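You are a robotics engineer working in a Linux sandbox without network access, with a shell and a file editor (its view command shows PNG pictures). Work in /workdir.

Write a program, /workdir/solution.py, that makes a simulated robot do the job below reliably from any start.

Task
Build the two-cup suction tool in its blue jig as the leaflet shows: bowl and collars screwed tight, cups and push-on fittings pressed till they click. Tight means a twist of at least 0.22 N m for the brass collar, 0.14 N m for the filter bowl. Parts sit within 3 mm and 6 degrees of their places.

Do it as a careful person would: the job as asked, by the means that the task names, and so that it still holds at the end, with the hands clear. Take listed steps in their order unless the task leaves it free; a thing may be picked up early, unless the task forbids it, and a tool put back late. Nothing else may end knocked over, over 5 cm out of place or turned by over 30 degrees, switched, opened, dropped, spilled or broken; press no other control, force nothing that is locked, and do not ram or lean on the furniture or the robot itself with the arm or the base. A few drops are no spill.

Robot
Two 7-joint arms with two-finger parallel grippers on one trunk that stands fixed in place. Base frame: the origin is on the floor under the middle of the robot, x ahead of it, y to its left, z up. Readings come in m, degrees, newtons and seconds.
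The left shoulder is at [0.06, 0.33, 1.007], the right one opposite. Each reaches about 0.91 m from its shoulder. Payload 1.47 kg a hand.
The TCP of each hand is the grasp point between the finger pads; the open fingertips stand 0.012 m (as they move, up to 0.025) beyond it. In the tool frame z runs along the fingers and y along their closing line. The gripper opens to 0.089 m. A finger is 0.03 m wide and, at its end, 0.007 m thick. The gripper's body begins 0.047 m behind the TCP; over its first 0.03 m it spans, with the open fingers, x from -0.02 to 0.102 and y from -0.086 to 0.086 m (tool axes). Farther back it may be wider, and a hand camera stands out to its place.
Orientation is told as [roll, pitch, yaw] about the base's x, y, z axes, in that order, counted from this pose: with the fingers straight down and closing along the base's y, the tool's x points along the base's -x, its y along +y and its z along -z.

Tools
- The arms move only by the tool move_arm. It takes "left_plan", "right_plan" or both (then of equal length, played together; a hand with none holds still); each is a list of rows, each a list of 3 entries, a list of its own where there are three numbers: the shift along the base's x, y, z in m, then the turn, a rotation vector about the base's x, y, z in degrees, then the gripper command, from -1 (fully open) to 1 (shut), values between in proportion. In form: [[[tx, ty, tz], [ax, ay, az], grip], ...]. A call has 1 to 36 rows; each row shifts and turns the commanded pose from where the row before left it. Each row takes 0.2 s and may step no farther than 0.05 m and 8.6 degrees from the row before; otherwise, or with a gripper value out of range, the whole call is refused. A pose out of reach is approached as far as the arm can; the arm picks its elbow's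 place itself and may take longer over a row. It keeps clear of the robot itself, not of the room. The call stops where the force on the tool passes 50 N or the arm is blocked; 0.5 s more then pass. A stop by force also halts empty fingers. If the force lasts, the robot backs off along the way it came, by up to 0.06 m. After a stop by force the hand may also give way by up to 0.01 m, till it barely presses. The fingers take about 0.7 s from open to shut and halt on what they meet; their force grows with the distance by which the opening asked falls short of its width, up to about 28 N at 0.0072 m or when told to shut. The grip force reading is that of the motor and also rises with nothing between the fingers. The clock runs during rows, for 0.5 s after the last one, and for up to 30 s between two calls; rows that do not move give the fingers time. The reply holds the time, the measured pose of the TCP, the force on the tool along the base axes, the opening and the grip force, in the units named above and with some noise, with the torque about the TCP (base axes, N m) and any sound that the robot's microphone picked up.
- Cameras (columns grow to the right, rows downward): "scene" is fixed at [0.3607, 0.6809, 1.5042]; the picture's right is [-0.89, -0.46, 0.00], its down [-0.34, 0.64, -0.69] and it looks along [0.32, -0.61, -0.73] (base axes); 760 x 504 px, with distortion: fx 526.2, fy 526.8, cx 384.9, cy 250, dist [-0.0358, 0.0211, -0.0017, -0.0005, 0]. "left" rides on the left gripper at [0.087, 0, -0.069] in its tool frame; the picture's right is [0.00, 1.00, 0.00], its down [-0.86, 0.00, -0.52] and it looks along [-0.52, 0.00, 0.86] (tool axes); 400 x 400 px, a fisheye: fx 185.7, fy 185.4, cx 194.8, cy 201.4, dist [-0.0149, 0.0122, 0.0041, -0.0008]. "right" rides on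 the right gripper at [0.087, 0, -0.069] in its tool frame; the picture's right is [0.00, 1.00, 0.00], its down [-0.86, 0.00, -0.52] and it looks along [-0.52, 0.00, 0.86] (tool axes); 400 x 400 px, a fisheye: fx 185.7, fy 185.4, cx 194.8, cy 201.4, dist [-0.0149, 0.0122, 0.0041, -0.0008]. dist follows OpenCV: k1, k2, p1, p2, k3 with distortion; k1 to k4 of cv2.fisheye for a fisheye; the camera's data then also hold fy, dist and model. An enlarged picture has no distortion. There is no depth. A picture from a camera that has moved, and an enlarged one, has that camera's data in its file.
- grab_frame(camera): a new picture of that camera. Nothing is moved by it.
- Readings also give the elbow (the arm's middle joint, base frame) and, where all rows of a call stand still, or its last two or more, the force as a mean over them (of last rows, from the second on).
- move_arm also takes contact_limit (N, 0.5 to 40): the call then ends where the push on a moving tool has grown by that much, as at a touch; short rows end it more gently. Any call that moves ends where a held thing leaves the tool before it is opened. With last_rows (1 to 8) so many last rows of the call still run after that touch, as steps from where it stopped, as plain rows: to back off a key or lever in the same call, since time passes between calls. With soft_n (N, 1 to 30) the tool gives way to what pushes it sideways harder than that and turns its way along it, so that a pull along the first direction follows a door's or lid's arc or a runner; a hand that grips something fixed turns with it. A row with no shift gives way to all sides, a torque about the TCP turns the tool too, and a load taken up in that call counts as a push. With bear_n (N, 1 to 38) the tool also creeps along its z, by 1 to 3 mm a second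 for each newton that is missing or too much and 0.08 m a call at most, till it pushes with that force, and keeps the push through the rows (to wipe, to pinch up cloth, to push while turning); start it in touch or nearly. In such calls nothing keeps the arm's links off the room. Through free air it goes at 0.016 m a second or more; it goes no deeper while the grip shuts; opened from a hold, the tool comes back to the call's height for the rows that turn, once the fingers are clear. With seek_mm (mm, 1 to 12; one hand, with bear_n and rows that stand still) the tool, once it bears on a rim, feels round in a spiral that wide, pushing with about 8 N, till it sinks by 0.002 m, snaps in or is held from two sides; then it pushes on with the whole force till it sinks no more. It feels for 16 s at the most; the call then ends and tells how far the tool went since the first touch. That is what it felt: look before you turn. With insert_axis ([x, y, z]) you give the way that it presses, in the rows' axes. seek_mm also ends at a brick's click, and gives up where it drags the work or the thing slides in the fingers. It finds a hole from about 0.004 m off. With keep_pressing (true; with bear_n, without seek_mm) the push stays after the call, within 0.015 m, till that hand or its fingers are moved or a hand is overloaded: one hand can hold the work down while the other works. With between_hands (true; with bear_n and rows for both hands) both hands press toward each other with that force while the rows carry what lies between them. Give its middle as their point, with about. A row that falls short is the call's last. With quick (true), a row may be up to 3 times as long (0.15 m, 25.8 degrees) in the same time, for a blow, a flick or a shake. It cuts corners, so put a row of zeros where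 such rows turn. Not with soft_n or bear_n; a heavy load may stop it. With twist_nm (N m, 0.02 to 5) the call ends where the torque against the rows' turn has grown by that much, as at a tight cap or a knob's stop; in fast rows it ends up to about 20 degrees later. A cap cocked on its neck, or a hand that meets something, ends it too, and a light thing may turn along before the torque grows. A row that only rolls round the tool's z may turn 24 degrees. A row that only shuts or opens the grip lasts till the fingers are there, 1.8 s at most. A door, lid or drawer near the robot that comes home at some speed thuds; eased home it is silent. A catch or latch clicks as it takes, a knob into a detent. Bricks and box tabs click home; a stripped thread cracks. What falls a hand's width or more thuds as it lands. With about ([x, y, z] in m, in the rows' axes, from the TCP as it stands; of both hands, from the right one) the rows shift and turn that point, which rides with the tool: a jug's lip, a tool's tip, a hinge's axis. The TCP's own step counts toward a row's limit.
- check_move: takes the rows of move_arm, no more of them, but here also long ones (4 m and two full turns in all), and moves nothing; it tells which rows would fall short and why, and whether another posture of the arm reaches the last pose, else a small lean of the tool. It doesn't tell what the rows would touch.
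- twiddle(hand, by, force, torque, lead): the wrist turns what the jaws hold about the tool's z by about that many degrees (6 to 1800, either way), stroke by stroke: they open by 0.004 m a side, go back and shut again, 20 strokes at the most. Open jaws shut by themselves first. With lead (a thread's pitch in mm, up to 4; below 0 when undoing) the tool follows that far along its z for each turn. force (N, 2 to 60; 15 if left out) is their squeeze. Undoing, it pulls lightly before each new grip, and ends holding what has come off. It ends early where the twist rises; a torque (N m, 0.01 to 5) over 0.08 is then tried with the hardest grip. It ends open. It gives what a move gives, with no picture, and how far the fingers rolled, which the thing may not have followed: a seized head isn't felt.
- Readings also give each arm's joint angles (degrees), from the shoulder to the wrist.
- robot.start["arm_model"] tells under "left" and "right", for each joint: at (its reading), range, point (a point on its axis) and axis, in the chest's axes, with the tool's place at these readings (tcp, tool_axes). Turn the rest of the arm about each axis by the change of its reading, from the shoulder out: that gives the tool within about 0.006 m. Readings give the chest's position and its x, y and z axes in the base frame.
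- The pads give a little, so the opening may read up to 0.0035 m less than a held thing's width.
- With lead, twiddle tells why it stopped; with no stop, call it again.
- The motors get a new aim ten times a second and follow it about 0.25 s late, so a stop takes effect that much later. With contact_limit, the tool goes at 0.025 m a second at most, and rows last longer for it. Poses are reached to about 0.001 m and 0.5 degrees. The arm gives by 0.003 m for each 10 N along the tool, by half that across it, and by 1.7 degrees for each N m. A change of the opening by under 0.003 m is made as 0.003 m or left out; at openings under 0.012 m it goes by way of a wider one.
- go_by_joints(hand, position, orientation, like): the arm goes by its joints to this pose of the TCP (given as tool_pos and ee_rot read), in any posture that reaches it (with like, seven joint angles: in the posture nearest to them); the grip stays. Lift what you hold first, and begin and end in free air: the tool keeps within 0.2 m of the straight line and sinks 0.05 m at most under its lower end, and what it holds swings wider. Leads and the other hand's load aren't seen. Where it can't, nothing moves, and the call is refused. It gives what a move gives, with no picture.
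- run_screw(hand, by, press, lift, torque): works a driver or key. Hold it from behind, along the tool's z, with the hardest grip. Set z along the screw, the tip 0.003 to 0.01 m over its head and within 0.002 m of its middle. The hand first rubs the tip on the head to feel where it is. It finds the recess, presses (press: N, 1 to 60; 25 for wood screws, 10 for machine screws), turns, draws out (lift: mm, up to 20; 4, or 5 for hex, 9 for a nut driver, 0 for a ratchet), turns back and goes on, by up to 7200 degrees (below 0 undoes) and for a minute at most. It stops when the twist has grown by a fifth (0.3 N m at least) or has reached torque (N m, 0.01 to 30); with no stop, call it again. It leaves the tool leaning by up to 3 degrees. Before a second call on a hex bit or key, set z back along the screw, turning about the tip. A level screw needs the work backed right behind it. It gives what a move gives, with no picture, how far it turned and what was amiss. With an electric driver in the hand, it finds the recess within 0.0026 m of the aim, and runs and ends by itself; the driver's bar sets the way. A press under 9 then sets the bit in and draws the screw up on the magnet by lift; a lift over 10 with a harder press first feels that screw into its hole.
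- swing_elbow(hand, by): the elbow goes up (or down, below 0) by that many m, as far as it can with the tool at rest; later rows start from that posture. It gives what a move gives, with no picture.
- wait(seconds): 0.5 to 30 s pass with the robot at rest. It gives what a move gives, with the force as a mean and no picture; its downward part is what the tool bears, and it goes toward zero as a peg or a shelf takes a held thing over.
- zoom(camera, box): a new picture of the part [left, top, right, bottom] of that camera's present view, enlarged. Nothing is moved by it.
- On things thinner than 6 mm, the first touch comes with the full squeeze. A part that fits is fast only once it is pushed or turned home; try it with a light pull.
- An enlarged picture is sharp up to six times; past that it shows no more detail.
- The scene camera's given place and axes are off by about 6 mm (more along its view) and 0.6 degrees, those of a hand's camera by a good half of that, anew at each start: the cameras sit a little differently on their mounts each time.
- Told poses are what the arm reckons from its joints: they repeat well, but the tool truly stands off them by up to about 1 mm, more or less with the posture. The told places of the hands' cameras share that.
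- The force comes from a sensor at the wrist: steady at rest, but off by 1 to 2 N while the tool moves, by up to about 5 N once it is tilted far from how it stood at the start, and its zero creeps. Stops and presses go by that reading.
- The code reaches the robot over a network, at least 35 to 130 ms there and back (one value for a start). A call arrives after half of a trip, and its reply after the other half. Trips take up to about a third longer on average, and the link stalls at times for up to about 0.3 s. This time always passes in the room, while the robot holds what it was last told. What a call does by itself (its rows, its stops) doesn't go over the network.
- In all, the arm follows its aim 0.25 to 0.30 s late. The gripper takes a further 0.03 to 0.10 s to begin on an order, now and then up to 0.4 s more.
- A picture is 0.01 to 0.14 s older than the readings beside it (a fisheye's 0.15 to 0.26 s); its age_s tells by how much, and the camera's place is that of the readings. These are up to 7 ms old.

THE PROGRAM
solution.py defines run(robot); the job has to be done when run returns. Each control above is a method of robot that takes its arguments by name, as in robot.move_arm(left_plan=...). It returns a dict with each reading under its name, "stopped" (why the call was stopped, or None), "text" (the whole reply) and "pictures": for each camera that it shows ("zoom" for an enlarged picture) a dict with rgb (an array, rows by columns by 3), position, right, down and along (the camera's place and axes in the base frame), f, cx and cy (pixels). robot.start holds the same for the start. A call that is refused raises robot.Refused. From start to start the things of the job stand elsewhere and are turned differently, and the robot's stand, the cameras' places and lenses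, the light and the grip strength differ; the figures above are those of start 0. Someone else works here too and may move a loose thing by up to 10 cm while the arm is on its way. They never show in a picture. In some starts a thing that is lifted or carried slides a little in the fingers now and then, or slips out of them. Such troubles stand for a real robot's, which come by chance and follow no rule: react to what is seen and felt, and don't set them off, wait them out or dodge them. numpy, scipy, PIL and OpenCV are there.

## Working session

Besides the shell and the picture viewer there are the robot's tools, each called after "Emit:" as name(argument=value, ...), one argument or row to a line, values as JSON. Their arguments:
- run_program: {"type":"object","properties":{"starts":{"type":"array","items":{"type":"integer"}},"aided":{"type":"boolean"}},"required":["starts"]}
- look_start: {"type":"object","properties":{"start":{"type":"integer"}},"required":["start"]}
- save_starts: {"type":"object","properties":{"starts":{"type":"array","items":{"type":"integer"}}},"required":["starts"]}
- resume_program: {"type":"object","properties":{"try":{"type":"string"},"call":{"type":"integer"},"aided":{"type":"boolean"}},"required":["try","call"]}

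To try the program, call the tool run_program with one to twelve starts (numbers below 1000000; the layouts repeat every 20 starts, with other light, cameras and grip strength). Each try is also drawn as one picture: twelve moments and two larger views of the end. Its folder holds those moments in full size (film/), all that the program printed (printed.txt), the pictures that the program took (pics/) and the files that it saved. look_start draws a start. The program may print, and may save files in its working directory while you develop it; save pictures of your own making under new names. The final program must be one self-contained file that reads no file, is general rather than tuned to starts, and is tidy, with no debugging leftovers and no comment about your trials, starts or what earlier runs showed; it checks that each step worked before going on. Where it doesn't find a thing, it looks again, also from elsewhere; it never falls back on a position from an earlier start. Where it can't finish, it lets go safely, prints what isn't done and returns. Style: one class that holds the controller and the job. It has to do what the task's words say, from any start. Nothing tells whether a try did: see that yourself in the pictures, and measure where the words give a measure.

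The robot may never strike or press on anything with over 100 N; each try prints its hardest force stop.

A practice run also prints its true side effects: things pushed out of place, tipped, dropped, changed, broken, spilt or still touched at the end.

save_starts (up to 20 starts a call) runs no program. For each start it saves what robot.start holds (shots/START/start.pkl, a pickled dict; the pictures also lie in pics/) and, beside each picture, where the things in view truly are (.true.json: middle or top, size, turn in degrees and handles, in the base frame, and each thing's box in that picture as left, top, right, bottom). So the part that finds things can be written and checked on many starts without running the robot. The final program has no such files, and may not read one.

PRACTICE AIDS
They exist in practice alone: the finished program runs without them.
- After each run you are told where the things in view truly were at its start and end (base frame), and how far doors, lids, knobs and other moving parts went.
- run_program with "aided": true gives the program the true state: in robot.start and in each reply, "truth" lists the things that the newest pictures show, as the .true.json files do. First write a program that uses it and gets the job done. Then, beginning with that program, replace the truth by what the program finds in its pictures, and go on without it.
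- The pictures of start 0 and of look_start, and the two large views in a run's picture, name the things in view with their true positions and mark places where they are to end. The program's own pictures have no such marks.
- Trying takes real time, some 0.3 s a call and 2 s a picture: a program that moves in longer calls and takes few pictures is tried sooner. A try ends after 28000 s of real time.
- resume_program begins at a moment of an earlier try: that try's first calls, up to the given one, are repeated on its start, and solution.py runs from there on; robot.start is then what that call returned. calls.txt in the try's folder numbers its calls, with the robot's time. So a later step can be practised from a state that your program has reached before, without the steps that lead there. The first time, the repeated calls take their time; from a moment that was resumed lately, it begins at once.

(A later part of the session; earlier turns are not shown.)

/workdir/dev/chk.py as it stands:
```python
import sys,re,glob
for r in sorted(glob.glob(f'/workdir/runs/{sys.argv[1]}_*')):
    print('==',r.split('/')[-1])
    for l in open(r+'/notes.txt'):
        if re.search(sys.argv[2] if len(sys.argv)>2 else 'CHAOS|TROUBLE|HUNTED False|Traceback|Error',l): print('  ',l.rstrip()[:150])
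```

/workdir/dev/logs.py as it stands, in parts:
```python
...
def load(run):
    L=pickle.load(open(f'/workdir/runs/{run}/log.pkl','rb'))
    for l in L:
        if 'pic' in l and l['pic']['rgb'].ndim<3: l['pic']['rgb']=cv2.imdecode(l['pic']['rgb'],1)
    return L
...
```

Emit:
run_program(
  starts=[112,113,114,115,116,117,118,119,120,121,122,123],
  aided=true,
)

```text
start 112: the program ran to its end; ended at 1480 s after 944 calls; force stops 0; side effects: none; picture: runs/064_start112/film.png
truly, at the start (base frame, m): guide bush middle [0.598, 0.143, 0.748], turned -147.0 degrees; stem spring middle [0.559, 0.207, 0.752], turned 24.0 degrees; stem sleeve middle [0.548, 0.402, 0.753], turned 34.0 degrees; guide bush middle [0.718, -0.365, 0.748], turned -88.0 degrees; stem spring middle [0.541, -0.117, 0.752], turned -50.0 degrees; stem sleeve middle [0.606, 0.034, 0.753], turned 33.0 degrees; filter element middle [0.537, 0.095, 0.755], turned 168.0 degrees; brass collar middle [0.627, 0.351, 0.746], turned -97.0 degrees; bellows cup middle [0.752, 0.355, 0.752], turned 164.0 degrees; brass collar middle [0.538, -0.222, 0.746], turned -84.0 degrees; bellows cup middle [0.647, -0.211, 0.752], turned -95.0 degrees; filter bowl middle [0.56, 0.347, 0.757], turned 95.0 degrees; vacuum sensor middle [0.629, 0.234, 0.752], turned 80.0 degrees; vacuum ejector middle [0.633, -0.075, 0.753], turned -6.0 degrees; bronze silencer middle [0.768, -0.18, 0.749], turned 132.0 degrees; tool bar middle [0.73, 0.09, 0.825], turned -90.0 degrees
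truly, at the end (base frame, m): guide bush middle [0.73, 0.215, 0.814], turned -152.0 degrees; stem spring middle [0.73, 0.215, 0.834], turned 23.0 degrees; stem sleeve middle [0.73, 0.215, 0.859], turned 33.0 degrees; guide bush middle [0.729, -0.035, 0.814], turned -89.0 degrees; stem spring middle [0.729, -0.035, 0.834], turned -48.0 degrees; stem sleeve middle [0.73, -0.035, 0.859], turned 32.0 degrees; filter element middle [0.73, 0.15, 0.83], turned 138.0 degrees; brass collar middle [0.73, 0.215, 0.878], turned -107.0 degrees; bellows cup middle [0.73, 0.215, 0.897], turned 165.0 degrees; brass collar middle [0.73, -0.035, 0.878], turned -94.0 degrees; bellows cup middle [0.73, -0.035, 0.897], turned -88.0 degrees; filter bowl middle [0.73, 0.15, 0.83], turned -83.0 degrees; vacuum sensor middle [0.73, 0.09, 0.824], turned -90.0 degrees; vacuum ejector middle [0.73, 0.03, 0.824], turned -90.0 degrees; bronze silencer middle [0.73, 0.03, 0.846], turned -151.0 degrees
The suction tool is built.

start 113: the program ran to its end; ended at 1461 s after 877 calls; force stops 0; side effects: none; picture: runs/064_start113/film.png
truly, at the start (base frame, m): guide bush middle [0.798, 0.011, 0.748], turned -144.0 degrees; stem spring middle [0.476, 0.1, 0.752], turned -116.0 degrees; stem sleeve middle [0.725, 0.376, 0.753], turned -129.0 degrees; guide bush middle [0.477, -0.044, 0.748], turned -131.0 degrees; stem spring middle [0.514, -0.137, 0.752], turned 178.0 degrees; stem sleeve middle [0.666, -0.222, 0.753], turned 61.0 degrees; filter element middle [0.591, 0.186, 0.755], turned 153.0 degrees; brass collar middle [0.572, 0.266, 0.746], turned 5.0 degrees; bellows cup middle [0.496, 0.251, 0.752], turned -74.0 degrees; brass collar middle [0.497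, -0.333, 0.746], turned 42.0 degrees; bellows cup middle [0.702, -0.294, 0.752], turned 167.0 degrees; filter bowl middle [0.556, -0.005, 0.757], turned -26.0 degrees; vacuum sensor middle [0.589, -0.254, 0.752], turned -126.0 degrees; vacuum ejector middle [0.597, 0.07, 0.753], turned -51.0 degrees; bronze silencer middle [0.642, -0.398, 0.749], turned -41.0 degrees; tool bar middle [0.68, 0.04, 0.825], turned -90.0 degrees
truly, at the end (base frame, m): guide bush middle [0.68, 0.166, 0.814], turned -124.0 degrees; stem spring middle [0.68, 0.166, 0.834], turned -116.0 degrees; stem sleeve middle [0.68, 0.165, 0.859], turned -130.0 degrees; guide bush middle [0.681, -0.085, 0.814], turned -136.0 degrees; stem spring middle [0.68, -0.084, 0.834], turned 176.0 degrees; stem sleeve middle [0.681, -0.085, 0.859], turned 61.0 degrees; filter element middle [0.68, 0.1, 0.83], turned 154.0 degrees; brass collar middle [0.68, 0.165, 0.878], turned -3.0 degrees; bellows cup middle [0.68, 0.165, 0.897], turned -86.0 degrees; brass collar middle [0.68, -0.085, 0.878], turned 33.0 degrees; bellows cup middle [0.68, -0.085, 0.897], turned 165.0 degrees; filter bowl middle [0.68, 0.1, 0.83], turned 74.0 degrees; vacuum sensor middle [0.68, 0.04, 0.824], turned 105.0 degrees; vacuum ejector middle [0.68, -0.02, 0.824], turned 90.0 degrees; bronze silencer middle [0.68, -0.02, 0.846], turned 119.0 degrees
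The suction tool is built.

start 114: the program ran to its end; ended at 1451 s after 884 calls; force stops 0; side effects: none; picture: runs/064_start114/film.png
truly, at the start (base frame, m): guide bush middle [0.719, 0.009, 0.748], turned 2.0 degrees; stem spring middle [0.505, 0.308, 0.752], turned -87.0 degrees; stem sleeve middle [0.42, 0.267, 0.753], turned 136.0 degrees; guide bush middle [0.75, -0.151, 0.748], turned -4.0 degrees; stem spring middle [0.722, -0.102, 0.752], turned 175.0 degrees; stem sleeve middle [0.555, 0.035, 0.753], turned 67.0 degrees; filter element middle [0.48, 0.092, 0.755], turned 168.0 degrees; brass collar middle [0.524, 0.212, 0.746], turned -81.0 degrees; bellows cup middle [0.625, 0.494, 0.752], turned 110.0 degrees; brass collar middle [0.551, -0.121, 0.746], turned -87.0 degrees; bellows cup middle [0.761, -0.243, 0.752], turned -173.0 degrees; filter bowl middle [0.455, 0.013, 0.757], turned -162.0 degrees; vacuum sensor middle [0.737, 0.226, 0.752], turned 65.0 degrees; vacuum ejector middle [0.564, 0.306, 0.753], turned 60.0 degrees; bronze silencer middle [0.52, -0.03, 0.749], turned -90.0 degrees; tool bar middle [0.63, 0.09, 0.825], turned -90.0 degrees
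truly, at the end (base frame, m): guide bush middle [0.63, 0.216, 0.814], turned -1.0 degrees; stem spring middle [0.63, 0.215, 0.834], turned -87.0 degrees; stem sleeve middle [0.63, 0.215, 0.859], turned 137.0 degrees; guide bush middle [0.63, -0.035, 0.814], turned 39.0 degrees; stem spring middle [0.63, -0.034, 0.834], turned 174.0 degrees; stem sleeve middle [0.63, -0.035, 0.859], turned 66.0 degrees; filter element middle [0.63, 0.151, 0.83], turned 168.0 degrees; brass collar middle [0.63, 0.215, 0.878], turned -91.0 degrees; bellows cup middle [0.63, 0.215, 0.897], turned 110.0 degrees; brass collar middle [0.63, -0.035, 0.878], turned -99.0 degrees; bellows cup middle [0.63, -0.035, 0.897], turned 177.0 degrees; filter bowl middle [0.63, 0.15, 0.83], turned -114.0 degrees; vacuum sensor middle [0.63, 0.09, 0.824], turned 175.0 degrees; vacuum ejector middle [0.63, 0.03, 0.824], turned -90.0 degrees; bronze silencer middle [0.63, 0.03, 0.846], turned 136.0 degrees
The suction tool is built.

start 115: the program ran to its end; ended at 1622 s after 976 calls; force stops 0; side effects: none; picture: runs/064_start115/film.png
truly, at the start (base frame, m): guide bush middle [0.6, 0.402, 0.748], turned 19.0 degrees; stem spring middle [0.569, 0.082, 0.752], turned 106.0 degrees; stem sleeve middle [0.821, 0.114, 0.753], turned -69.0 degrees; guide bush middle [0.51, -0.195, 0.748], turned -84.0 degrees; stem spring middle [0.559, -0.244, 0.752], turned 61.0 degrees; stem sleeve middle [0.595, -0.008, 0.753], turned -37.0 degrees; filter element middle [0.53, 0.128, 0.755], turned -21.0 degrees; brass collar middle [0.699, 0.504, 0.746], turned 80.0 degrees; bellows cup middle [0.777, 0.294, 0.752], turned 124.0 degrees; brass collar middle [0.568, -0.181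, 0.746], turned 64.0 degrees; bellows cup middle [0.741, -0.153, 0.752], turned -133.0 degrees; filter bowl middle [0.568, 0.484, 0.757], turned 125.0 degrees; vacuum sensor middle [0.589, 0.226, 0.752], turned 166.0 degrees; vacuum ejector middle [0.589, -0.103, 0.753], turned 69.0 degrees; bronze silencer middle [0.646, 0.09, 0.749], turned -101.0 degrees
truly, at the end (base frame, m): guide bush middle [0.731, 0.215, 0.814], turned 24.0 degrees; stem spring middle [0.73, 0.215, 0.834], turned 111.0 degrees; stem sleeve middle [0.73, 0.215, 0.859], turned -20.0 degrees; guide bush middle [0.729, -0.035, 0.814], turned -70.0 degrees; stem spring middle [0.73, -0.035, 0.834], turned 60.0 degrees; stem sleeve middle [0.73, -0.035, 0.859], turned -39.0 degrees; filter element middle [0.73, 0.15, 0.83], turned -55.0 degrees; brass collar middle [0.73, 0.215, 0.878], turned 70.0 degrees; bellows cup middle [0.73, 0.215, 0.897], turned 131.0 degrees; brass collar middle [0.73, -0.035, 0.878], turned 52.0 degrees; bellows cup middle [0.73, -0.035, 0.897], turned -128.0 degrees; filter bowl middle [0.73, 0.15, 0.83], turned -68.0 degrees; vacuum sensor middle [0.73, 0.09, 0.824], turned -106.0 degrees; vacuum ejector middle [0.73, 0.03, 0.824], turned -90.0 degrees; bronze silencer middle [0.73, 0.03, 0.846], turned 166.0 degrees
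The suction tool is built.

start 116: the program ran to its end; ended at 1406 s after 819 calls; force stops 0; side effects: none; picture: runs/064_start116/film.png
truly, at the start (base frame, m): guide bush middle [0.541, 0.078, 0.748], turned -157.0 degrees; stem spring middle [0.438, 0.378, 0.752], turned 176.0 degrees; stem sleeve middle [0.578, 0.494, 0.753], turned 51.0 degrees; guide bush middle [0.443, -0.248, 0.748], turned 62.0 degrees; stem spring middle [0.586, -0.196, 0.752], turned 28.0 degrees; stem sleeve middle [0.547, -0.147, 0.753], turned -93.0 degrees; filter element middle [0.458, -0.125, 0.755], turned 156.0 degrees; brass collar middle [0.488, 0.447, 0.746], turned 117.0 degrees; bellows cup middle [0.731, 0.396, 0.752], turned 159.0 degrees; brass collar middle [0.743, -0.099, 0.746], turned -68.0 degrees; bellows cup middle [0.746, -0.01, 0.752], turned 0.0 degrees; filter bowl middle [0.627, 0.35, 0.757], turned 90.0 degrees; vacuum sensor middle [0.744, 0.105, 0.752], turned 100.0 degrees; vacuum ejector middle [0.464, 0.041, 0.753], turned -174.0 degrees; bronze silencer middle [0.771, -0.201, 0.749], turned -18.0 degrees; tool bar middle [0.63, 0.09, 0.825], turned -90.0 degrees
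truly, at the end (base frame, m): guide bush middle [0.629, 0.215, 0.814], turned -161.0 degrees; stem spring middle [0.63, 0.215, 0.834], turned 177.0 degrees; stem sleeve middle [0.63, 0.215, 0.859], turned 53.0 degrees; guide bush middle [0.629, -0.035, 0.814], turned 63.0 degrees; stem spring middle [0.629, -0.034, 0.834], turned 27.0 degrees; stem sleeve middle [0.63, -0.034, 0.859], turned -93.0 degrees; filter element middle [0.63, 0.15, 0.83], turned 155.0 degrees; brass collar middle [0.63, 0.215, 0.878], turned 107.0 degrees; bellows cup middle [0.63, 0.215, 0.897], turned 157.0 degrees; brass collar middle [0.63, -0.035, 0.878], turned -76.0 degrees; bellows cup middle [0.63, -0.035, 0.897], turned 4.0 degrees; filter bowl middle [0.63, 0.15, 0.83], turned -68.0 degrees; vacuum sensor middle [0.63, 0.09, 0.824], turned -105.0 degrees; vacuum ejector middle [0.63, 0.03, 0.824], turned 90.0 degrees; bronze silencer middle [0.63, 0.03, 0.846], turned -158.0 degrees
The suction tool is built.

start 117: the program ran to its end; ended at 1515 s after 899 calls; force stops 0; side effects: none; picture: runs/064_start117/film.png
truly, at the start (base frame, m): guide bush middle [0.599, 0.224, 0.748], turned 53.0 degrees; stem spring middle [0.592, -0.02, 0.752], turned -82.0 degrees; stem sleeve middle [0.525, 0.11, 0.753], turned 159.0 degrees; guide bush middle [0.662, -0.269, 0.748], turned -97.0 degrees; stem spring middle [0.488, -0.212, 0.752], turned 97.0 degrees; stem sleeve middle [0.536, -0.111, 0.753], turned 159.0 degrees; filter element middle [0.573, 0.167, 0.755], turned 69.0 degrees; brass collar middle [0.787, 0.28, 0.746], turned 168.0 degrees; bellows cup middle [0.79, 0.45, 0.752], turned 43.0 degrees; brass collar middle [0.509, -0.334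, 0.746], turned 26.0 degrees; bellows cup middle [0.701, -0.179, 0.752], turned 172.0 degrees; filter bowl middle [0.511, 0.217, 0.757], turned -85.0 degrees; vacuum sensor middle [0.544, -0.265, 0.752], turned 56.0 degrees; vacuum ejector middle [0.552, -0.167, 0.753], turned -16.0 degrees; bronze silencer middle [0.774, -0.32, 0.749], turned 56.0 degrees; tool bar middle [0.68, 0.04, 0.825], turned -90.0 degrees
truly, at the end (base frame, m): guide bush middle [0.68, 0.165, 0.814], turned 56.0 degrees; stem spring middle [0.68, 0.165, 0.834], turned -83.0 degrees; stem sleeve middle [0.679, 0.165, 0.859], turned 158.0 degrees; guide bush middle [0.68, -0.085, 0.814], turned -100.0 degrees; stem sleeve middle [0.68, -0.085, 0.859], turned 160.0 degrees; filter element middle [0.68, 0.1, 0.83], turned 101.0 degrees; brass collar middle [0.68, 0.165, 0.878], turned 156.0 degrees; bellows cup middle [0.68, 0.165, 0.897], turned 43.0 degrees; brass collar middle [0.68, -0.085, 0.878], turned 13.0 degrees; bellows cup middle [0.68, -0.085, 0.897], turned -179.0 degrees; filter bowl middle [0.68, 0.1, 0.83], turned 81.0 degrees; vacuum sensor middle [0.68, 0.04, 0.824], turned -137.0 degrees; vacuum ejector middle [0.68, -0.02, 0.824], turned -89.0 degrees; bronze silencer middle [0.68, -0.02, 0.846], turned -67.0 degrees
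The suction tool is built.

start 118: the program ran to its end; ended at 1489 s after 879 calls; force stops 0; side effects: none; picture: runs/064_start118/film.png
truly, at the start (base frame, m): guide bush middle [0.591, 0.465, 0.748], turned -17.0 degrees; stem spring middle [0.6, 0.102, 0.752], turned -72.0 degrees; stem sleeve middle [0.502, 0.476, 0.753], turned -62.0 degrees; guide bush middle [0.506, 0.08, 0.748], turned -164.0 degrees; stem spring middle [0.577, -0.035, 0.752], turned 86.0 degrees; stem sleeve middle [0.768, 0.083, 0.753], turned 161.0 degrees; filter element middle [0.514, -0.065, 0.755], turned 97.0 degrees; brass collar middle [0.69, 0.328, 0.746], turned 78.0 degrees; bellows cup middle [0.56, 0.279, 0.752], turned -117.0 degrees; brass collar middle [0.778, -0.022, 0.746], turned -14.0 degrees; bellows cup middle [0.591, -0.221, 0.752], turned -109.0 degrees; filter bowl middle [0.53, 0.358, 0.757], turned 106.0 degrees; vacuum sensor middle [0.628, 0.389, 0.752], turned 178.0 degrees; vacuum ejector middle [0.602, -0.089, 0.753], turned 103.0 degrees; bronze silencer middle [0.542, 0.141, 0.749], turned 12.0 degrees; tool bar middle [0.68, 0.09, 0.825], turned -90.0 degrees
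truly, at the end (base frame, m): guide bush middle [0.68, 0.215, 0.814], turned -19.0 degrees; stem spring middle [0.68, 0.214, 0.834], turned -72.0 degrees; stem sleeve middle [0.68, 0.215, 0.859], turned -62.0 degrees; guide bush middle [0.68, -0.035, 0.814], turned -179.0 degrees; stem spring middle [0.68, -0.035, 0.834], turned 161.0 degrees; stem sleeve middle [0.68, -0.035, 0.859], turned 161.0 degrees; filter element middle [0.68, 0.15, 0.83], turned 102.0 degrees; brass collar middle [0.68, 0.215, 0.878], turned 70.0 degrees; bellows cup middle [0.68, 0.215, 0.897], turned -117.0 degrees; brass collar middle [0.68, -0.035, 0.878], turned -24.0 degrees; bellows cup middle [0.68, -0.035, 0.897], turned -104.0 degrees; filter bowl middle [0.68, 0.15, 0.83], turned -113.0 degrees; vacuum sensor middle [0.68, 0.09, 0.824], turned -33.0 degrees; vacuum ejector middle [0.68, 0.03, 0.824], turned 90.0 degrees; bronze silencer middle [0.68, 0.03, 0.846], turned 75.0 degrees
The suction tool is built.

start 119: the program ran to its end; ended at 1557 s after 898 calls; force stops 0; side effects: none; picture: runs/064_start119/film.png
truly, at the start (base frame, m): guide bush middle [0.574, 0.291, 0.748], turned -37.0 degrees; stem spring middle [0.714, 0.331, 0.752], turned -171.0 degrees; stem sleeve middle [0.508, 0.191, 0.753], turned -117.0 degrees; guide bush middle [0.523, 0.133, 0.748], turned -128.0 degrees; stem spring middle [0.696, -0.145, 0.752], turned -14.0 degrees; stem sleeve middle [0.646, -0.153, 0.753], turned 125.0 degrees; filter element middle [0.51, 0.385, 0.755], turned -177.0 degrees; brass collar middle [0.717, 0.465, 0.746], turned 80.0 degrees; bellows cup middle [0.568, 0.52, 0.752], turned 90.0 degrees; brass collar middle [0.491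, -0.111, 0.746], turned -165.0 degrees; bellows cup middle [0.607, -0.295, 0.752], turned 157.0 degrees; filter bowl middle [0.746, 0.12, 0.757], turned -75.0 degrees; vacuum sensor middle [0.563, 0.053, 0.752], turned -124.0 degrees; vacuum ejector middle [0.617, -0.056, 0.753], turned 12.0 degrees; bronze silencer middle [0.771, -0.21, 0.749], turned 6.0 degrees; tool bar middle [0.68, 0.14, 0.825], turned -90.0 degrees
truly, at the end (base frame, m): guide bush middle [0.68, 0.265, 0.814], turned -36.0 degrees; stem spring middle [0.679, 0.266, 0.834], turned -163.0 degrees; stem sleeve middle [0.68, 0.265, 0.859], turned -118.0 degrees; guide bush middle [0.68, 0.016, 0.814], turned -144.0 degrees; stem spring middle [0.68, 0.016, 0.834], turned -16.0 degrees; stem sleeve middle [0.68, 0.016, 0.859], turned 123.0 degrees; filter element middle [0.68, 0.201, 0.83], turned -178.0 degrees; brass collar middle [0.68, 0.265, 0.878], turned 68.0 degrees; bellows cup middle [0.68, 0.265, 0.897], turned 90.0 degrees; brass collar middle [0.68, 0.015, 0.878], turned -174.0 degrees; bellows cup middle [0.68, 0.015, 0.897], turned 159.0 degrees; filter bowl middle [0.68, 0.2, 0.83], turned -98.0 degrees; vacuum sensor middle [0.68, 0.14, 0.824], turned 80.0 degrees; vacuum ejector middle [0.68, 0.08, 0.824], turned -90.0 degrees; bronze silencer middle [0.68, 0.08, 0.846], turned -91.0 degrees
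The suction tool is built.

start 120: the program ran to its end; ended at 1432 s after 839 calls; force stops 0; side effects: none; picture: runs/064_start120/film.png
truly, at the start (base frame, m): guide bush middle [0.741, 0.364, 0.748], turned -86.0 degrees; stem spring middle [0.615, 0.33, 0.752], turned -62.0 degrees; stem sleeve middle [0.571, 0.147, 0.753], turned 82.0 degrees; guide bush middle [0.58, -0.223, 0.748], turned 138.0 degrees; stem spring middle [0.527, 0.132, 0.752], turned -135.0 degrees; stem sleeve middle [0.79, 0.083, 0.753], turned -176.0 degrees; filter element middle [0.705, 0.412, 0.755], turned 67.0 degrees; brass collar middle [0.748, 0.302, 0.746], turned -94.0 degrees; bellows cup middle [0.577, 0.233, 0.752], turned 13.0 degrees; brass collar middle [0.777, -0.123, 0.746], turned -43.0 degrees; bellows cup middle [0.68, -0.283, 0.752], turned -157.0 degrees; filter bowl middle [0.584, -0.12, 0.757], turned -148.0 degrees; vacuum sensor middle [0.552, 0.385, 0.752], turned -148.0 degrees; vacuum ejector middle [0.521, 0.005, 0.753], turned 47.0 degrees; bronze silencer middle [0.766, -0.062, 0.749], turned -165.0 degrees; tool bar middle [0.68, 0.09, 0.825], turned -90.0 degrees
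truly, at the end (base frame, m): guide bush middle [0.68, 0.215, 0.814], turned -85.0 degrees; stem spring middle [0.68, 0.215, 0.834], turned -64.0 degrees; stem sleeve middle [0.681, 0.215, 0.859], turned 83.0 degrees; guide bush middle [0.679, -0.035, 0.814], turned 139.0 degrees; stem spring middle [0.679, -0.035, 0.834], turned -136.0 degrees; stem sleeve middle [0.68, -0.035, 0.859], turned -176.0 degrees; filter element middle [0.68, 0.15, 0.83], turned 33.0 degrees; brass collar middle [0.68, 0.215, 0.878], turned -105.0 degrees; bellows cup middle [0.68, 0.215, 0.897], turned 12.0 degrees; brass collar middle [0.68, -0.035, 0.878], turned -53.0 degrees; bellows cup middle [0.68, -0.035, 0.897], turned -142.0 degrees; filter bowl middle [0.68, 0.15, 0.83], turned 69.0 degrees; vacuum sensor middle [0.68, 0.09, 0.824], turned 75.0 degrees; vacuum ejector middle [0.68, 0.03, 0.824], turned -90.0 degrees; bronze silencer middle [0.68, 0.03, 0.846], turned -63.0 degrees
The suction tool is built.

start 121: the program ran to its end; ended at 1561 s after 928 calls; force stops 0; side effects: none; picture: runs/064_start121/film.png
truly, at the start (base frame, m): guide bush middle [0.543, 0.132, 0.748], turned 31.0 degrees; stem spring middle [0.469, 0.242, 0.752], turned -93.0 degrees; stem sleeve middle [0.546, 0.048, 0.753], turned -41.0 degrees; guide bush middle [0.498, -0.098, 0.748], turned -116.0 degrees; stem spring middle [0.763, -0.048, 0.752], turned 107.0 degrees; stem sleeve middle [0.573, -0.122, 0.753], turned 101.0 degrees; filter element middle [0.65, 0.343, 0.755], turned -97.0 degrees; brass collar middle [0.771, 0.442, 0.746], turned -144.0 degrees; bellows cup middle [0.577, 0.44, 0.752], turned -58.0 degrees; brass collar middle [0.571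, -0.054, 0.746], turned -42.0 degrees; bellows cup middle [0.718, -0.194, 0.752], turned 146.0 degrees; filter bowl middle [0.767, 0.128, 0.757], turned -62.0 degrees; vacuum sensor middle [0.645, -0.163, 0.752], turned 15.0 degrees; vacuum ejector middle [0.525, 0.302, 0.753], turned -67.0 degrees; bronze silencer middle [0.77, 0.196, 0.749], turned 46.0 degrees; tool bar middle [0.68, 0.14, 0.825], turned -90.0 degrees
truly, at the end (base frame, m): guide bush middle [0.68, 0.264, 0.814], turned 28.0 degrees; stem spring middle [0.68, 0.264, 0.834], turned -92.0 degrees; stem sleeve middle [0.68, 0.265, 0.859], turned -42.0 degrees; guide bush middle [0.68, 0.015, 0.814], turned -116.0 degrees; stem spring middle [0.679, 0.014, 0.834], turned 106.0 degrees; stem sleeve middle [0.68, 0.015, 0.859], turned 102.0 degrees; filter element middle [0.68, 0.199, 0.83], turned -98.0 degrees; brass collar middle [0.68, 0.265, 0.878], turned -153.0 degrees; bellows cup middle [0.68, 0.265, 0.897], turned -60.0 degrees; brass collar middle [0.68, 0.015, 0.878], turned -54.0 degrees; bellows cup middle [0.68, 0.015, 0.897], turned 151.0 degrees; filter bowl middle [0.68, 0.2, 0.83], turned 159.0 degrees; vacuum sensor middle [0.68, 0.14, 0.824], turned 85.0 degrees; vacuum ejector middle [0.68, 0.08, 0.824], turned 90.0 degrees; bronze silencer middle [0.68, 0.08, 0.846], turned -174.0 degrees
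The suction tool is built.

start 122: the program ran to its end; ended at 1533 s after 941 calls; force stops 0; side effects: none; picture: runs/064_start122/film.png
truly, at the start (base frame, m): guide bush middle [0.638, 0.446, 0.748], turned -87.0 degrees; stem spring middle [0.55, 0.32, 0.752], turned 62.0 degrees; stem sleeve middle [0.723, 0.433, 0.753], turned -174.0 degrees; guide bush middle [0.57, -0.147, 0.748], turned 36.0 degrees; stem spring middle [0.571, 0.16, 0.752], turned -35.0 degrees; stem sleeve middle [0.809, -0.051, 0.753], turned -137.0 degrees; filter element middle [0.616, 0.265, 0.755], turned -177.0 degrees; brass collar middle [0.676, 0.254, 0.746], turned -146.0 degrees; bellows cup middle [0.641, 0.37, 0.752], turned -135.0 degrees; brass collar middle [0.619, 0.104, 0.746], turned -71.0 degrees; bellows cup middle [0.654, -0.094, 0.752], turned 50.0 degrees; filter bowl middle [0.859, 0.288, 0.757], turned -49.0 degrees; vacuum sensor middle [0.689, 0.15, 0.752], turned -126.0 degrees; vacuum ejector middle [0.751, -0.12, 0.753], turned -83.0 degrees; bronze silencer middle [0.677, 0.081, 0.749], turned 101.0 degrees
truly, at the end (base frame, m): guide bush middle [0.78, 0.266, 0.814], turned -90.0 degrees; stem spring middle [0.78, 0.266, 0.834], turned 62.0 degrees; stem sleeve middle [0.78, 0.266, 0.859], turned -175.0 degrees; guide bush middle [0.779, 0.016, 0.814], turned 64.0 degrees; stem spring middle [0.78, 0.015, 0.834], turned -50.0 degrees; stem sleeve middle [0.78, 0.015, 0.859], turned -153.0 degrees; filter element middle [0.78, 0.201, 0.83], turned -161.0 degrees; brass collar middle [0.78, 0.266, 0.878], turned -155.0 degrees; bellows cup middle [0.78, 0.266, 0.897], turned -135.0 degrees; brass collar middle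 [0.78, 0.016, 0.878], turned -83.0 degrees; bellows cup middle [0.78, 0.016, 0.897], turned 45.0 degrees; filter bowl middle [0.78, 0.201, 0.83], turned -150.0 degrees; vacuum sensor middle [0.78, 0.141, 0.824], turned 106.0 degrees; vacuum ejector middle [0.78, 0.081, 0.824], turned 90.0 degrees; bronze silencer middle [0.78, 0.081, 0.846], turned -135.0 degrees
The suction tool is built.

start 123: the program ran to its end; ended at 1397 s after 804 calls; force stops 0; side effects: none; picture: runs/064_start123/film.png
truly, at the start (base frame, m): guide bush middle [0.576, 0.466, 0.748], turned -135.0 degrees; stem spring middle [0.492, -0.004, 0.752], turned 158.0 degrees; stem sleeve middle [0.456, 0.081, 0.753], turned 1.0 degrees; guide bush middle [0.555, -0.028, 0.748], turned -85.0 degrees; stem spring middle [0.645, -0.215, 0.752], turned -120.0 degrees; stem sleeve middle [0.544, 0.058, 0.753], turned -10.0 degrees; filter element middle [0.664, 0.563, 0.755], turned -77.0 degrees; brass collar middle [0.548, 0.124, 0.746], turned 49.0 degrees; bellows cup middle [0.708, 0.389, 0.752], turned -82.0 degrees; brass collar middle [0.579, -0.365, 0.746], turned -175.0 degrees; bellows cup middle [0.469, -0.1, 0.752], turned -21.0 degrees; filter bowl middle [0.585, -0.165, 0.757], turned -148.0 degrees; vacuum sensor middle [0.428, 0.266, 0.752], turned -111.0 degrees; vacuum ejector middle [0.652, -0.153, 0.753], turned -108.0 degrees; bronze silencer middle [0.64, -0.262, 0.749], turned -82.0 degrees; tool bar middle [0.63, 0.09, 0.825], turned -90.0 degrees
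truly, at the end (base frame, m): guide bush middle [0.63, 0.216, 0.814], turned -142.0 degrees; stem spring middle [0.629, 0.215, 0.834], turned 158.0 degrees; stem sleeve middle [0.63, 0.215, 0.859], turned 0.0 degrees; guide bush middle [0.63, -0.034, 0.814], turned -85.0 degrees; stem spring middle [0.629, -0.034, 0.834], turned -124.0 degrees; stem sleeve middle [0.629, -0.034, 0.859], turned -10.0 degrees; filter element middle [0.63, 0.15, 0.83], turned -77.0 degrees; brass collar middle [0.63, 0.215, 0.878], turned 38.0 degrees; bellows cup middle [0.63, 0.215, 0.897], turned -85.0 degrees; brass collar middle [0.63, -0.035, 0.878], turned 173.0 degrees; bellows cup middle [0.63, -0.035, 0.897], turned -19.0 degrees; filter bowl middle [0.63, 0.15, 0.83], turned 143.0 degrees; vacuum sensor middle [0.63, 0.09, 0.824], turned 149.0 degrees; vacuum ejector middle [0.63, 0.03, 0.824], turned -90.0 degrees; bronze silencer middle [0.63, 0.03, 0.846], turned 84.0 degrees
The suction tool is built.
```

```bash
cd /workdir; python3 dev/chk.py 064 "TROUBLE|MISFIND|SLID|HUNTED False" | cut -c1-170; cd dev; python3 - <<'E'
import pickle
L=pickle.load(open('/workdir/runs/064_start117/log.pkl','rb'))
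for l in L[-6:]: print(l['call'],[t['centre'] for t in l['truth'] if t['name']=='stem spring'])
E
```

```text
== 064_start112
   286 432 TROUBLE the fingers met something on their way down to the ejector
== 064_start113
   797 1362 TROUBLE the cup did not click
== 064_start114
   190 326 TROUBLE the fingers did not close on the sensor
   424 664 TROUBLE the right hand was stopped as it rose: stopped in row 3 (right hand): the held thing left the tool; the commanded pose is now the meas
   767 1310 TROUBLE the right arm was stopped on its way: stopped in row 6 (right hand): the held thing left the tool; the commanded pose is now the meas
== 064_start115
   574 889 TROUBLE the left arm was stopped on its way: stopped in row 5 (left hand): the held thing left the tool; the commanded pose is now the measure
   611 960 SLID 84 [0.7 0.1 0.2] 180
== 064_start116
   27 42 MISFIND 9 sensor vacuum sensor [-1.05   6.005  6.   ] 0.804 0.463
   117 181 MISFIND 31 bush guide bush [-2.15   4.162  5.   ] 0.59 0.521
== 064_start117
   79 128 TROUBLE the fingers did not close on the filter
   202 350 MISFIND 38 spring stem spring [-4.808 -0.953 -2.2  ] 0.559 0.37
   286 485 SLID 48 [-0.7 -0.6  2.1] 5
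   743 1316 TROUBLE the right hand was stopped as it rose: stopped in row 3 (right hand): the held thing left the tool; the commanded pose is now the mea
   798 1388 TROUBLE the cup did not click
   826 1421 TROUBLE the cup did not click
== 064_start118
== 064_start119
   271 465 TROUBLE the fingers did not close on the ejector
   317 552 TROUBLE the left hand was stopped as it rose: stopped in row 3 (left hand): the held thing left the tool; the commanded pose is now the measur
== 064_start120
   65 102 MISFIND 23 bowl filter bowl [ 0.805 -4.056  0.5  ] 0.541 0.157
== 064_start121
   26 42 MISFIND 9 spring stem spring [-1.421 -3.863 -2.2  ] 0.81 0.265
   67 103 MISFIND 23 bush guide bush [-3.251 -1.402  0.   ] 0.853 0.4
   147 250 SLID 34 [ 0.6 -0.7  2.5] 2
   378 651 SLID 57 [-0.9 -0.6  2.2] 1
   472 787 SLID 68 [ 2.4 -0.1 -1. ] 0
== 064_start122
   27 44 MISFIND 9 sleeve vacuum sensor [ 8.833 -0.641  1.   ] 0.402 0.124
== 064_start123
853 [[0.68, 0.165, 0.834], [0.68, -0.085, 0.834]]
860 [[0.68, 0.165, 0.834], [0.68, -0.085, 0.834]]
861 [[0.68, 0.165, 0.834], [0.68, -0.085, 0.834]]
877 [[0.68, 0.165, 0.834], [0.68, -0.085, 0.834]]
881 [[0.68, 0.165, 0.834], [0.68, -0.085, 0.834]]
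897 [[0.68, 0.165, 0.834], [0.68, -0.085, 0.834]]
```

View /workdir/runs/064_start117/film.png

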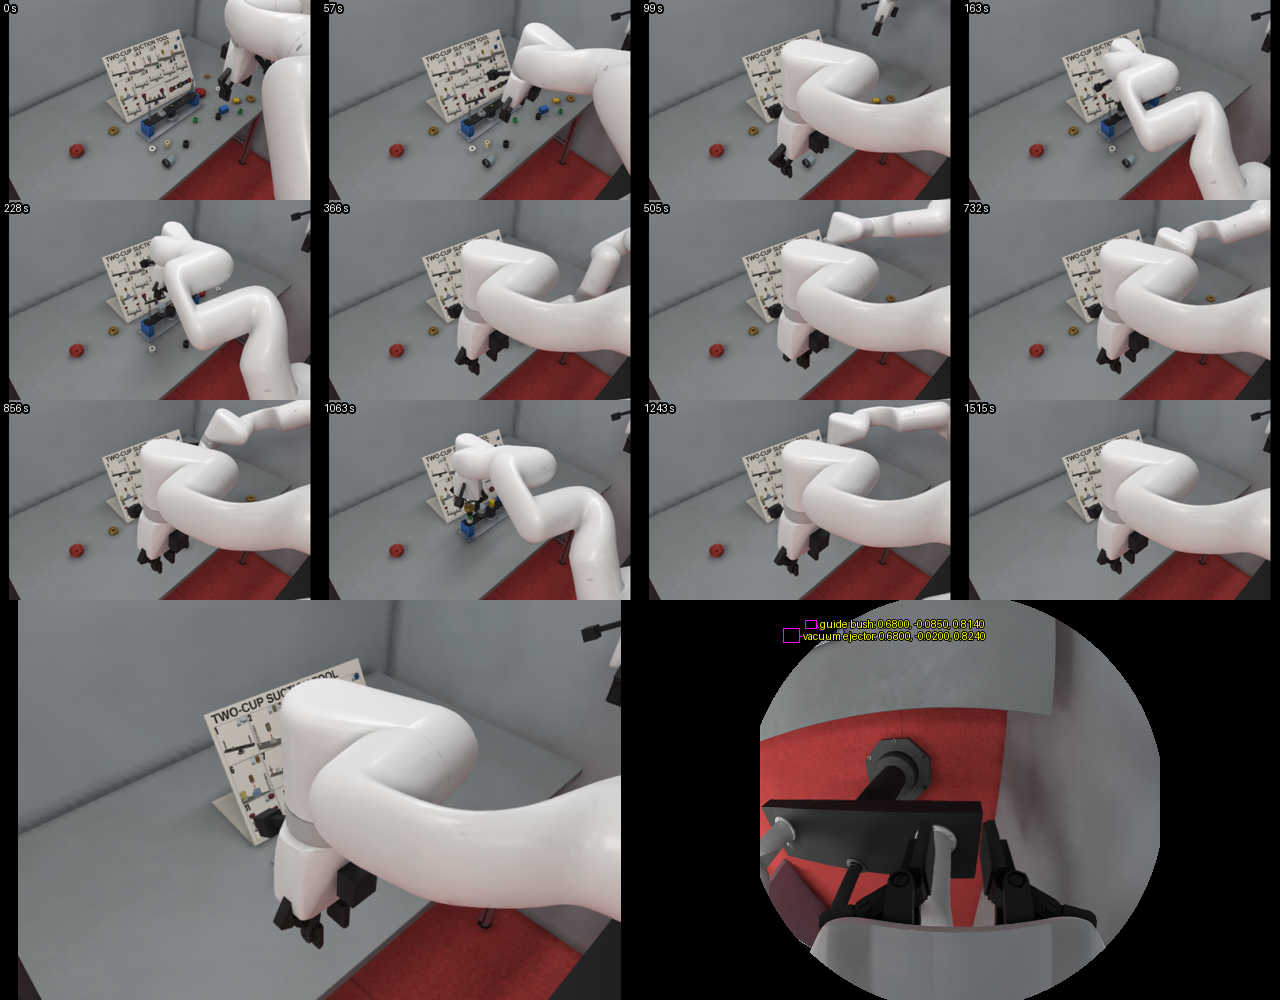

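```bash
cd /workdir; awk '$1>=765 && $1<=856' runs/064_start117/notes.txt | cut -c1-150; echo; awk '$1>=776 && $1<=825' runs/064_start113/notes.txt | cut -c1-150
```

```text
767 1353 sink True -0.3 [ 1.301 -1.7    4.301]
770 1357 inspect cup 0.686 1.447
770 1357 advance cup 1
774 1361 bar 915 [0.093 0.529 0.116 0.    0.    0.   ] 0.787
774 1361 barerr [-1.8  0.4]
779 1368 sink True -1.628 [0.202 0.3   3.9  ]
780 1369 bear [ 0.   0.3 -1.4] [-0.599  0.601  7.6  ]
781 1370 bear [-0.5  0.3 -1.4] [-0.197 -0.399  7.601]
782 1371 bear [-0.1  0.1 -1.6] [-0.396  0.002  9.401]
783 1372 bear [-0.4  0.1 -1.6] [-0.095  0.202 10.401]
784 1373 bear [ 0.2 -0.1 -1.9] [-0.194  0.403 12.001]
785 1374 bear [-0.5  0.  -4.2] [ 1.407  0.603 11.701]
786 1374 bear [-0.2 -0.1 -4.3] [-0.292 -0.396 14.102]
787 1375 bear [ 0.4 -0.3 -4.2] [-1.493 -0.795 16.602]
788 1376 bear [ 0.1 -0.2 -4.2] [-0.492 -0.295 18.602]
789 1377 bear [-0.3 -0.2 -4.4] [-0.389  0.207 20.502]
790 1378 bear [-0.5 -0.1 -4.7] [-1.089  0.007 21.502]
791 1379 bear [-0.8 -0.1 -5.2] [-2.387 -0.492 23.703]
792 1380 bear [-1.2 -0.2 -5.5] [-2.987 -1.093 25.903]
793 1381 bear [-1.  -0.1 -5.4] [-1.585 -0.492 26.803]
794 1382 bear [-0.8 -0.4 -5.7] [-2.685 -0.591 28.603]
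795 1384 bear [ -1.2  -2.  -11. ] [-0.082 -0.694 25.504]
797 1385 STOP stopped in row 3 (right hand): the held thing left the tool; the commanded pose is now the measured one
798 1388 TROUBLE the cup did not click
799 1388 inspect cup 0.748 1.256
799 1388 advance cup 1
803 1395 bar 842 [ 0.341 -0.647  0.653  0.     0.     0.   ] 0.815
803 1395 barerr [-1.5 -0.2]
807 1402 sink False -0.971 [-0.401 -0.001  1.6  ]
808 1403 bear [0.1 0.1 0. ] [-0.499  0.     3.   ]
809 1404 bear [-0.1 -0.4 -0.3] [ 0.002 -0.1    3.4  ]
810 1405 bear [-0.2 -0.5 -0.2] [ 0.304 -0.2    7.101]
811 1406 bear [ 0.2  0.  -0.9] [1.406 0.502 5.301]
812 1406 bear [ 0.4  0.5 -1.3] [-0.094 -0.399  9.701]
813 1407 bear [ 0.1 -0.1 -2.4] [ 2.709  0.203 10.601]
814 1408 bear [ 0.5 -0.1 -2.7] [-0.191  0.204 13.101]
815 1409 bear [ 0.4 -0.1 -2.8] [ 1.411  0.204 13.801]
816 1410 bear [ 0.4  0.1 -2.9] [ 0.312 -0.196 15.902]
817 1411 bear [ 0.5  0.4 -2.8] [-0.686 -0.496 18.202]
818 1412 bear [ 0.3  0.1 -2.9] [ 1.416  0.506 19.902]
819 1413 bear [ 0.3  0.3 -3.1] [ 0.817  0.606 21.802]
820 1414 bear [ 0.3  0.2 -3.2] [-0.282  0.207 24.302]
821 1414 bear [ 0.1  0.1 -3.4] [ 0.22   0.508 26.402]
822 1415 bear [-0.1  0.  -3.6] [-0.278 -0.292 28.303]
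823 1416 bear [-0.2  0.1 -3.7] [-0.777 -0.592 29.303]
824 1416 STOP stopped in row 5 (right hand): the arm was blocked; the commanded pose is now the measured one
825 1418 STOP stopped in row 3 (right hand): the held thing left the tool; the commanded pose is now the measured one
826 1421 TROUBLE the cup did not click
827 1421 inspect cup 0.827 -1.492
827 1421 advance cup 1
831 1425 bar 800 [ 0.125 -0.198 -0.449  0.     0.     0.   ] 0.849
831 1425 barerr [-1.3 -0.4]
835 1432 sink True -3.171 [-0.4  0.2  1.1]
836 1433 bear [ 0.   0.  -0.1] [-0.999 -0.099  3.1  ]
837 1434 bear [-0.4  0.1 -0.2] [0.703 0.102 4.6  ]
838 1434 bear [-0.3  0.  -0.3] [-0.996  0.002  6.901]
839 1435 bear [-0.3 -0.1 -0.3] [-2.396 -0.496  9.301]
840 1436 bear [-0.2  0.2 -0.6] [-1.094  0.204 10.601]
841 1437 bear [-0.4  0.3 -0.7] [ 0.708  0.705 12.501]
842 1438 bear [-0.4  0.3 -0.7] [-0.491  0.305 14.802]
843 1439 bear [-0.4  0.3 -0.8] [-1.691 -0.295 17.202]
844 1440 bear [-0.5  0.2 -0.9] [-1.088  0.307 19.102]
845 1440 HEARD ['heard: snap']
845 1440 bear [-0.4  0.  -0.9] [-2.388 -0.192 21.402]
847 1443 advance cup 1
847 1443 move left cup [  0.79   0.45   0.77 195.    20.  ] [  0.677   0.164   0.915 195.     20.   ] 0.355

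776 1339 sink False -0.671 [-0.199  0.3    1.399]
777 1340 bear [-0.1  0.7 -0.1] [ 0.099 -0.199  3.401]
778 1341 bear [-0.4  0.5 -0.8] [ 0.797 -0.298  4.104]
779 1342 bear [-0.3  0.4 -1.2] [ 1.196 -0.099  4.804]
780 1342 bear [ 1.  -0.1 -0.6] [ 0.394  1.201 11.605]
781 1343 bear [ 0.7  0.  -0.5] [ 0.392  0.501 12.207]
782 1344 bear [ 0.4  0.  -0.6] [ 0.791  0.602 14.309]
783 1345 bear [ 0.2  0.1 -0.6] [ 0.69   0.203 16.31 ]
784 1346 bear [ 0.2 -0.4 -2.6] [ 0.887 -1.295 16.214]
785 1348 bear [-0.5  0.8 -5.8] [ 0.089  1.104 15.412]
786 1348 bear [-0.5  0.8 -6. ] [-0.613  1.204 16.913]
787 1349 bear [-0.2  0.7 -6.1] [-1.815  1.504 19.115]
788 1350 bear [-0.5  0.8 -6.3] [-1.117  1.105 21.016]
789 1352 bear [-0.5  0.7 -6.4] [-0.619  1.103 22.516]
790 1352 bear [-0.5  0.7 -6.6] [-1.219  1.503 24.517]
791 1353 bear [-0.1  0.7 -6.8] [-1.921  1.904 26.819]
792 1355 bear [-0.7  0.8 -6.9] [-1.424  1.604 27.821]
793 1356 bear [-0.9  0.8 -7.2] [-0.326  1.803 29.522]
794 1356 bear [-0.4  0.8 -7.5] [-1.428  1.904 31.824]
795 1358 bear [  0.5   0.8 -16.9] [ 4.072  0.709 30.428]
796 1358 STOP stopped in row 4 (left hand): the held thing left the tool; the commanded pose is now the measured one
797 1362 TROUBLE the cup did not click
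798 1362 inspect cup 0.895 1.485
798 1362 advance cup 1
802 1366 bar 912 [ 0.438 -0.381  0.597  0.     0.     0.   ] 0.802
802 1366 barerr [0.2 0.4]
807 1374 sink True -0.671 [-2.003  0.796  5.495]
808 1375 bear [-0.2  0.1 -0.1] [-0.704 -0.004  6.798]
809 1376 bear [-0.4  0.2 -0.1] [0.596 0.097 8.499]
810 1377 bear [-0.2  0.2 -0.2] [-1.805  0.297 11.001]
811 1377 bear [-0.3  0.2 -0.3] [-1.505  0.497 13.101]
812 1378 bear [-0.5  0.3 -0.3] [-0.406  0.797 15.002]
813 1379 bear [-0.4  0.4 -0.6] [-0.307  0.197 16.804]
814 1380 bear [-0.1  0.1 -1.1] [-0.907  0.898 18.705]
815 1381 bear [-0.1  0.  -1.3] [-0.507  0.798 19.806]
816 1381 HEARD ['heard: snap']
816 1382 bear [ 0.   0.2 -3.5] [ 0.692 -0.002 19.208]
818 1384 advance cup 1
818 1384 move right cup [  0.702  -0.293   0.768 180.     10.   ] [  0.68   -0.085   0.914 180.     10.   ] 0.087
```

```bash
cd /workdir; for r in 049 052 053 054 055 056; do echo == $r; grep -o '"tips": [0-9]*, "click": True' runs/${r}_start83/solution.py; head -c 1800 runs/${r}_start83/printed.txt | head -24 | cut -c1-110; done
```

```text
== 049
"tips": 44, "click": True
start [ 0.639 -0.031  0.935] [-0.4, 11.9, -150.0] [0.1, 2.2, 2.3] [-0.1, 0.15, -0.02] 0.0464 0.0 stopped in ro
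[0. 0. 1.]
0 [ 0.639 -0.031  0.933] [-0.5, 11.7, -149.9] [-0.2, 2.8, -7.6] [-0.07, -0.01, 0.02] 0.052 27.5 None [([0.708,
1 [ 0.64  -0.03   0.936] [-0.2, 11.8, -149.8] [0.7, 5.2, -10.5] [-0.21, -0.18, -0.03] 0.052 26.5 None [([0.708
2 [ 0.64  -0.029  0.938] [0.0, 11.9, -149.7] [1.3, 5.9, -11.1] [-0.32, -0.26, -0.04] 0.0516 26.3 None [([0.708
3 [ 0.641 -0.033  0.945] [0.0, 12.1, -150.1] [0.3, -0.6, -7.3] [-0.34, -0.19, -0.14] 0.0512 26.4 None [([0.708
4 [ 0.64  -0.031  0.951] [-0.4, 12.2, -150.0] [0.0, 0.8, 0.8] [-0.12, 0.02, -0.03] 0.0436 0.0 stopped in row 1
5 [ 0.64  -0.031  0.954] [-0.4, 12.1, -150.0] [0.2, 0.9, 0.4] [-0.11, 0.03, -0.02] 0.0436 0.1 stopped in row 1
6 [ 0.641 -0.031  0.957] [-0.4, 12.1, -150.0] [0.2, 0.8, 0.2] [-0.08, 0.02, -0.02] 0.0436 0.1 None [([0.708, 0
7 [ 0.64  -0.031  0.96 ] [-0.4, 12.1, -150.0] [0.4, 0.8, 0.5] [-0.1, 0.06, 0.0] 0.0436 0.1 None [([0.708, 0.38
== 052
"tips": 44, "click": True
The suction tool is built.
== 053
"tips": 44, "click": True
Giving up: the bar does not lie in its seat in the jig. Not done: the check of the whole.
== 054
"tips": 44, "click": True
time: 2140.3
left_tool_pos: [0.6306, 0.2097, 0.9115]
left_ee_rot: [-0.2, -0.1, 169.9]
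left_force: [-1.6, 1.8, 0.6]
left_moment: [0.28, -0.09, -0.06]
left_width: 0.0532
left_finger_force: 28.3
left_joint angles: [9.9, 24.5, 2.5, 93.7, -1.4, 61.9, 2.7]
left_elbow: [0.226, 0.2991, 1.252]
right_tool_pos: [0.36, -0.3901, 1.08]
right_ee_rot: [0.0, -0.1, 179.8]
right_force: [0.4, 0.8, 0.1]
right_moment: [-0.08, 0.05, 0.0]
right_width: 0.0444
right_finger_force: 0.0
right_joint angles: [-7.2, -33.5, -3.0, 128.6, -1.7, 85.0, -9.3]
right_elbow: [-0.0571, -0.3182, 1.2799]
left joints allow a turn about the tool's z of: [190.0, -180.0]
chest position: [-0.0003, 0.0, 1.0071]
chest axes: [[1.0, 0.0, 0.000
start [0.631 0.21  0.911] [-1.6, 1.8, 0.6] [0.28, -0.09, -0.06] 0.0532 28.3 stopped in row 6 (left hand): the 
0 [0.63  0.21  0.911] [0.8, 1.0, 1.1] [0.29, -0.06, -0.03] 0.0532 27.5 None [([0.63, 0.207, 0.815], 2), ([0.63
1 [0.63  0.21  0.911] [1.2, -2.5, 1.2] [0.38, -0.07, 0.03] 0.0532 27.7 None [([0.63, 0.207, 0.815], 2), ([0.63
2 [0.63  0.21  0.911] [1.0, -5.6, 1.6] [0.36, -0.07, 0.04] 0.0532 28.6 None [([0.63, 0.208, 0.815], 2), ([0.63
== 055
"tips": 44, "click": True
The suction tool is built.
== 056
"tips": 44, "click": True
0.044 0 1.8 [-0.1  0.2  0.4] 0.044 0.1
0.032 0 1.7 [-0.2   -0.1    0.501] 0.032 0.0
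0.02 0 -1.7 [-0.5 -0.   0.5] 0.0192 0.0
0.0 0 -8.4 [-0.099  0.     0.7  ] 0.0 22.4
0.0 10 -3.3 [0.501 0.701 2.298] 0.0 22.0
0.02 10 -1.5 [0.001 0.    1.696] 0.02 0.5
bear [-0.7  0.1 -0.3] [-0.899  0.499  3.301]
bear [-0.8  0.1 -0.3] [0.5   0.6   5.099]
bear [-0.5  0.  -0.3] [-1.899  0.199  8.2  ]
bear [-0.4  0.2 -0.3] [-1.7   -0.4   10.398]
bear [-0.4  0.1 -0.3] [-0.999  0.6   12.596]
bear [-0.4  0.1 -0.4] [-1.899  0.2   14.796]
bear [-0.5  0.1 -0.4] [-0.998  0.5   16.894]
bear [-0.5  0.1 -0.4] [-0.898  0.4   18.094]
bear [-0.6  0.1 -0.5] [-2.298 -0.4   20.493]
bear [-0.8  0.  -0.7] [-1.598 -0.1   22.39 ]
bear [-0.8  0.  -0.7] [-2.898 -0.9   25.189]
bear [-1.1  0.  -0.7] [-2.797 -0.599 26.587]
bear [-1.2 -0.1 -0.8] [-1.197 -0.498 28.484]
HEARD ['heard: snap']
bear [-1.3 -0.1 -1.6] [-2.397  0.301 30.585]
True None
None
```

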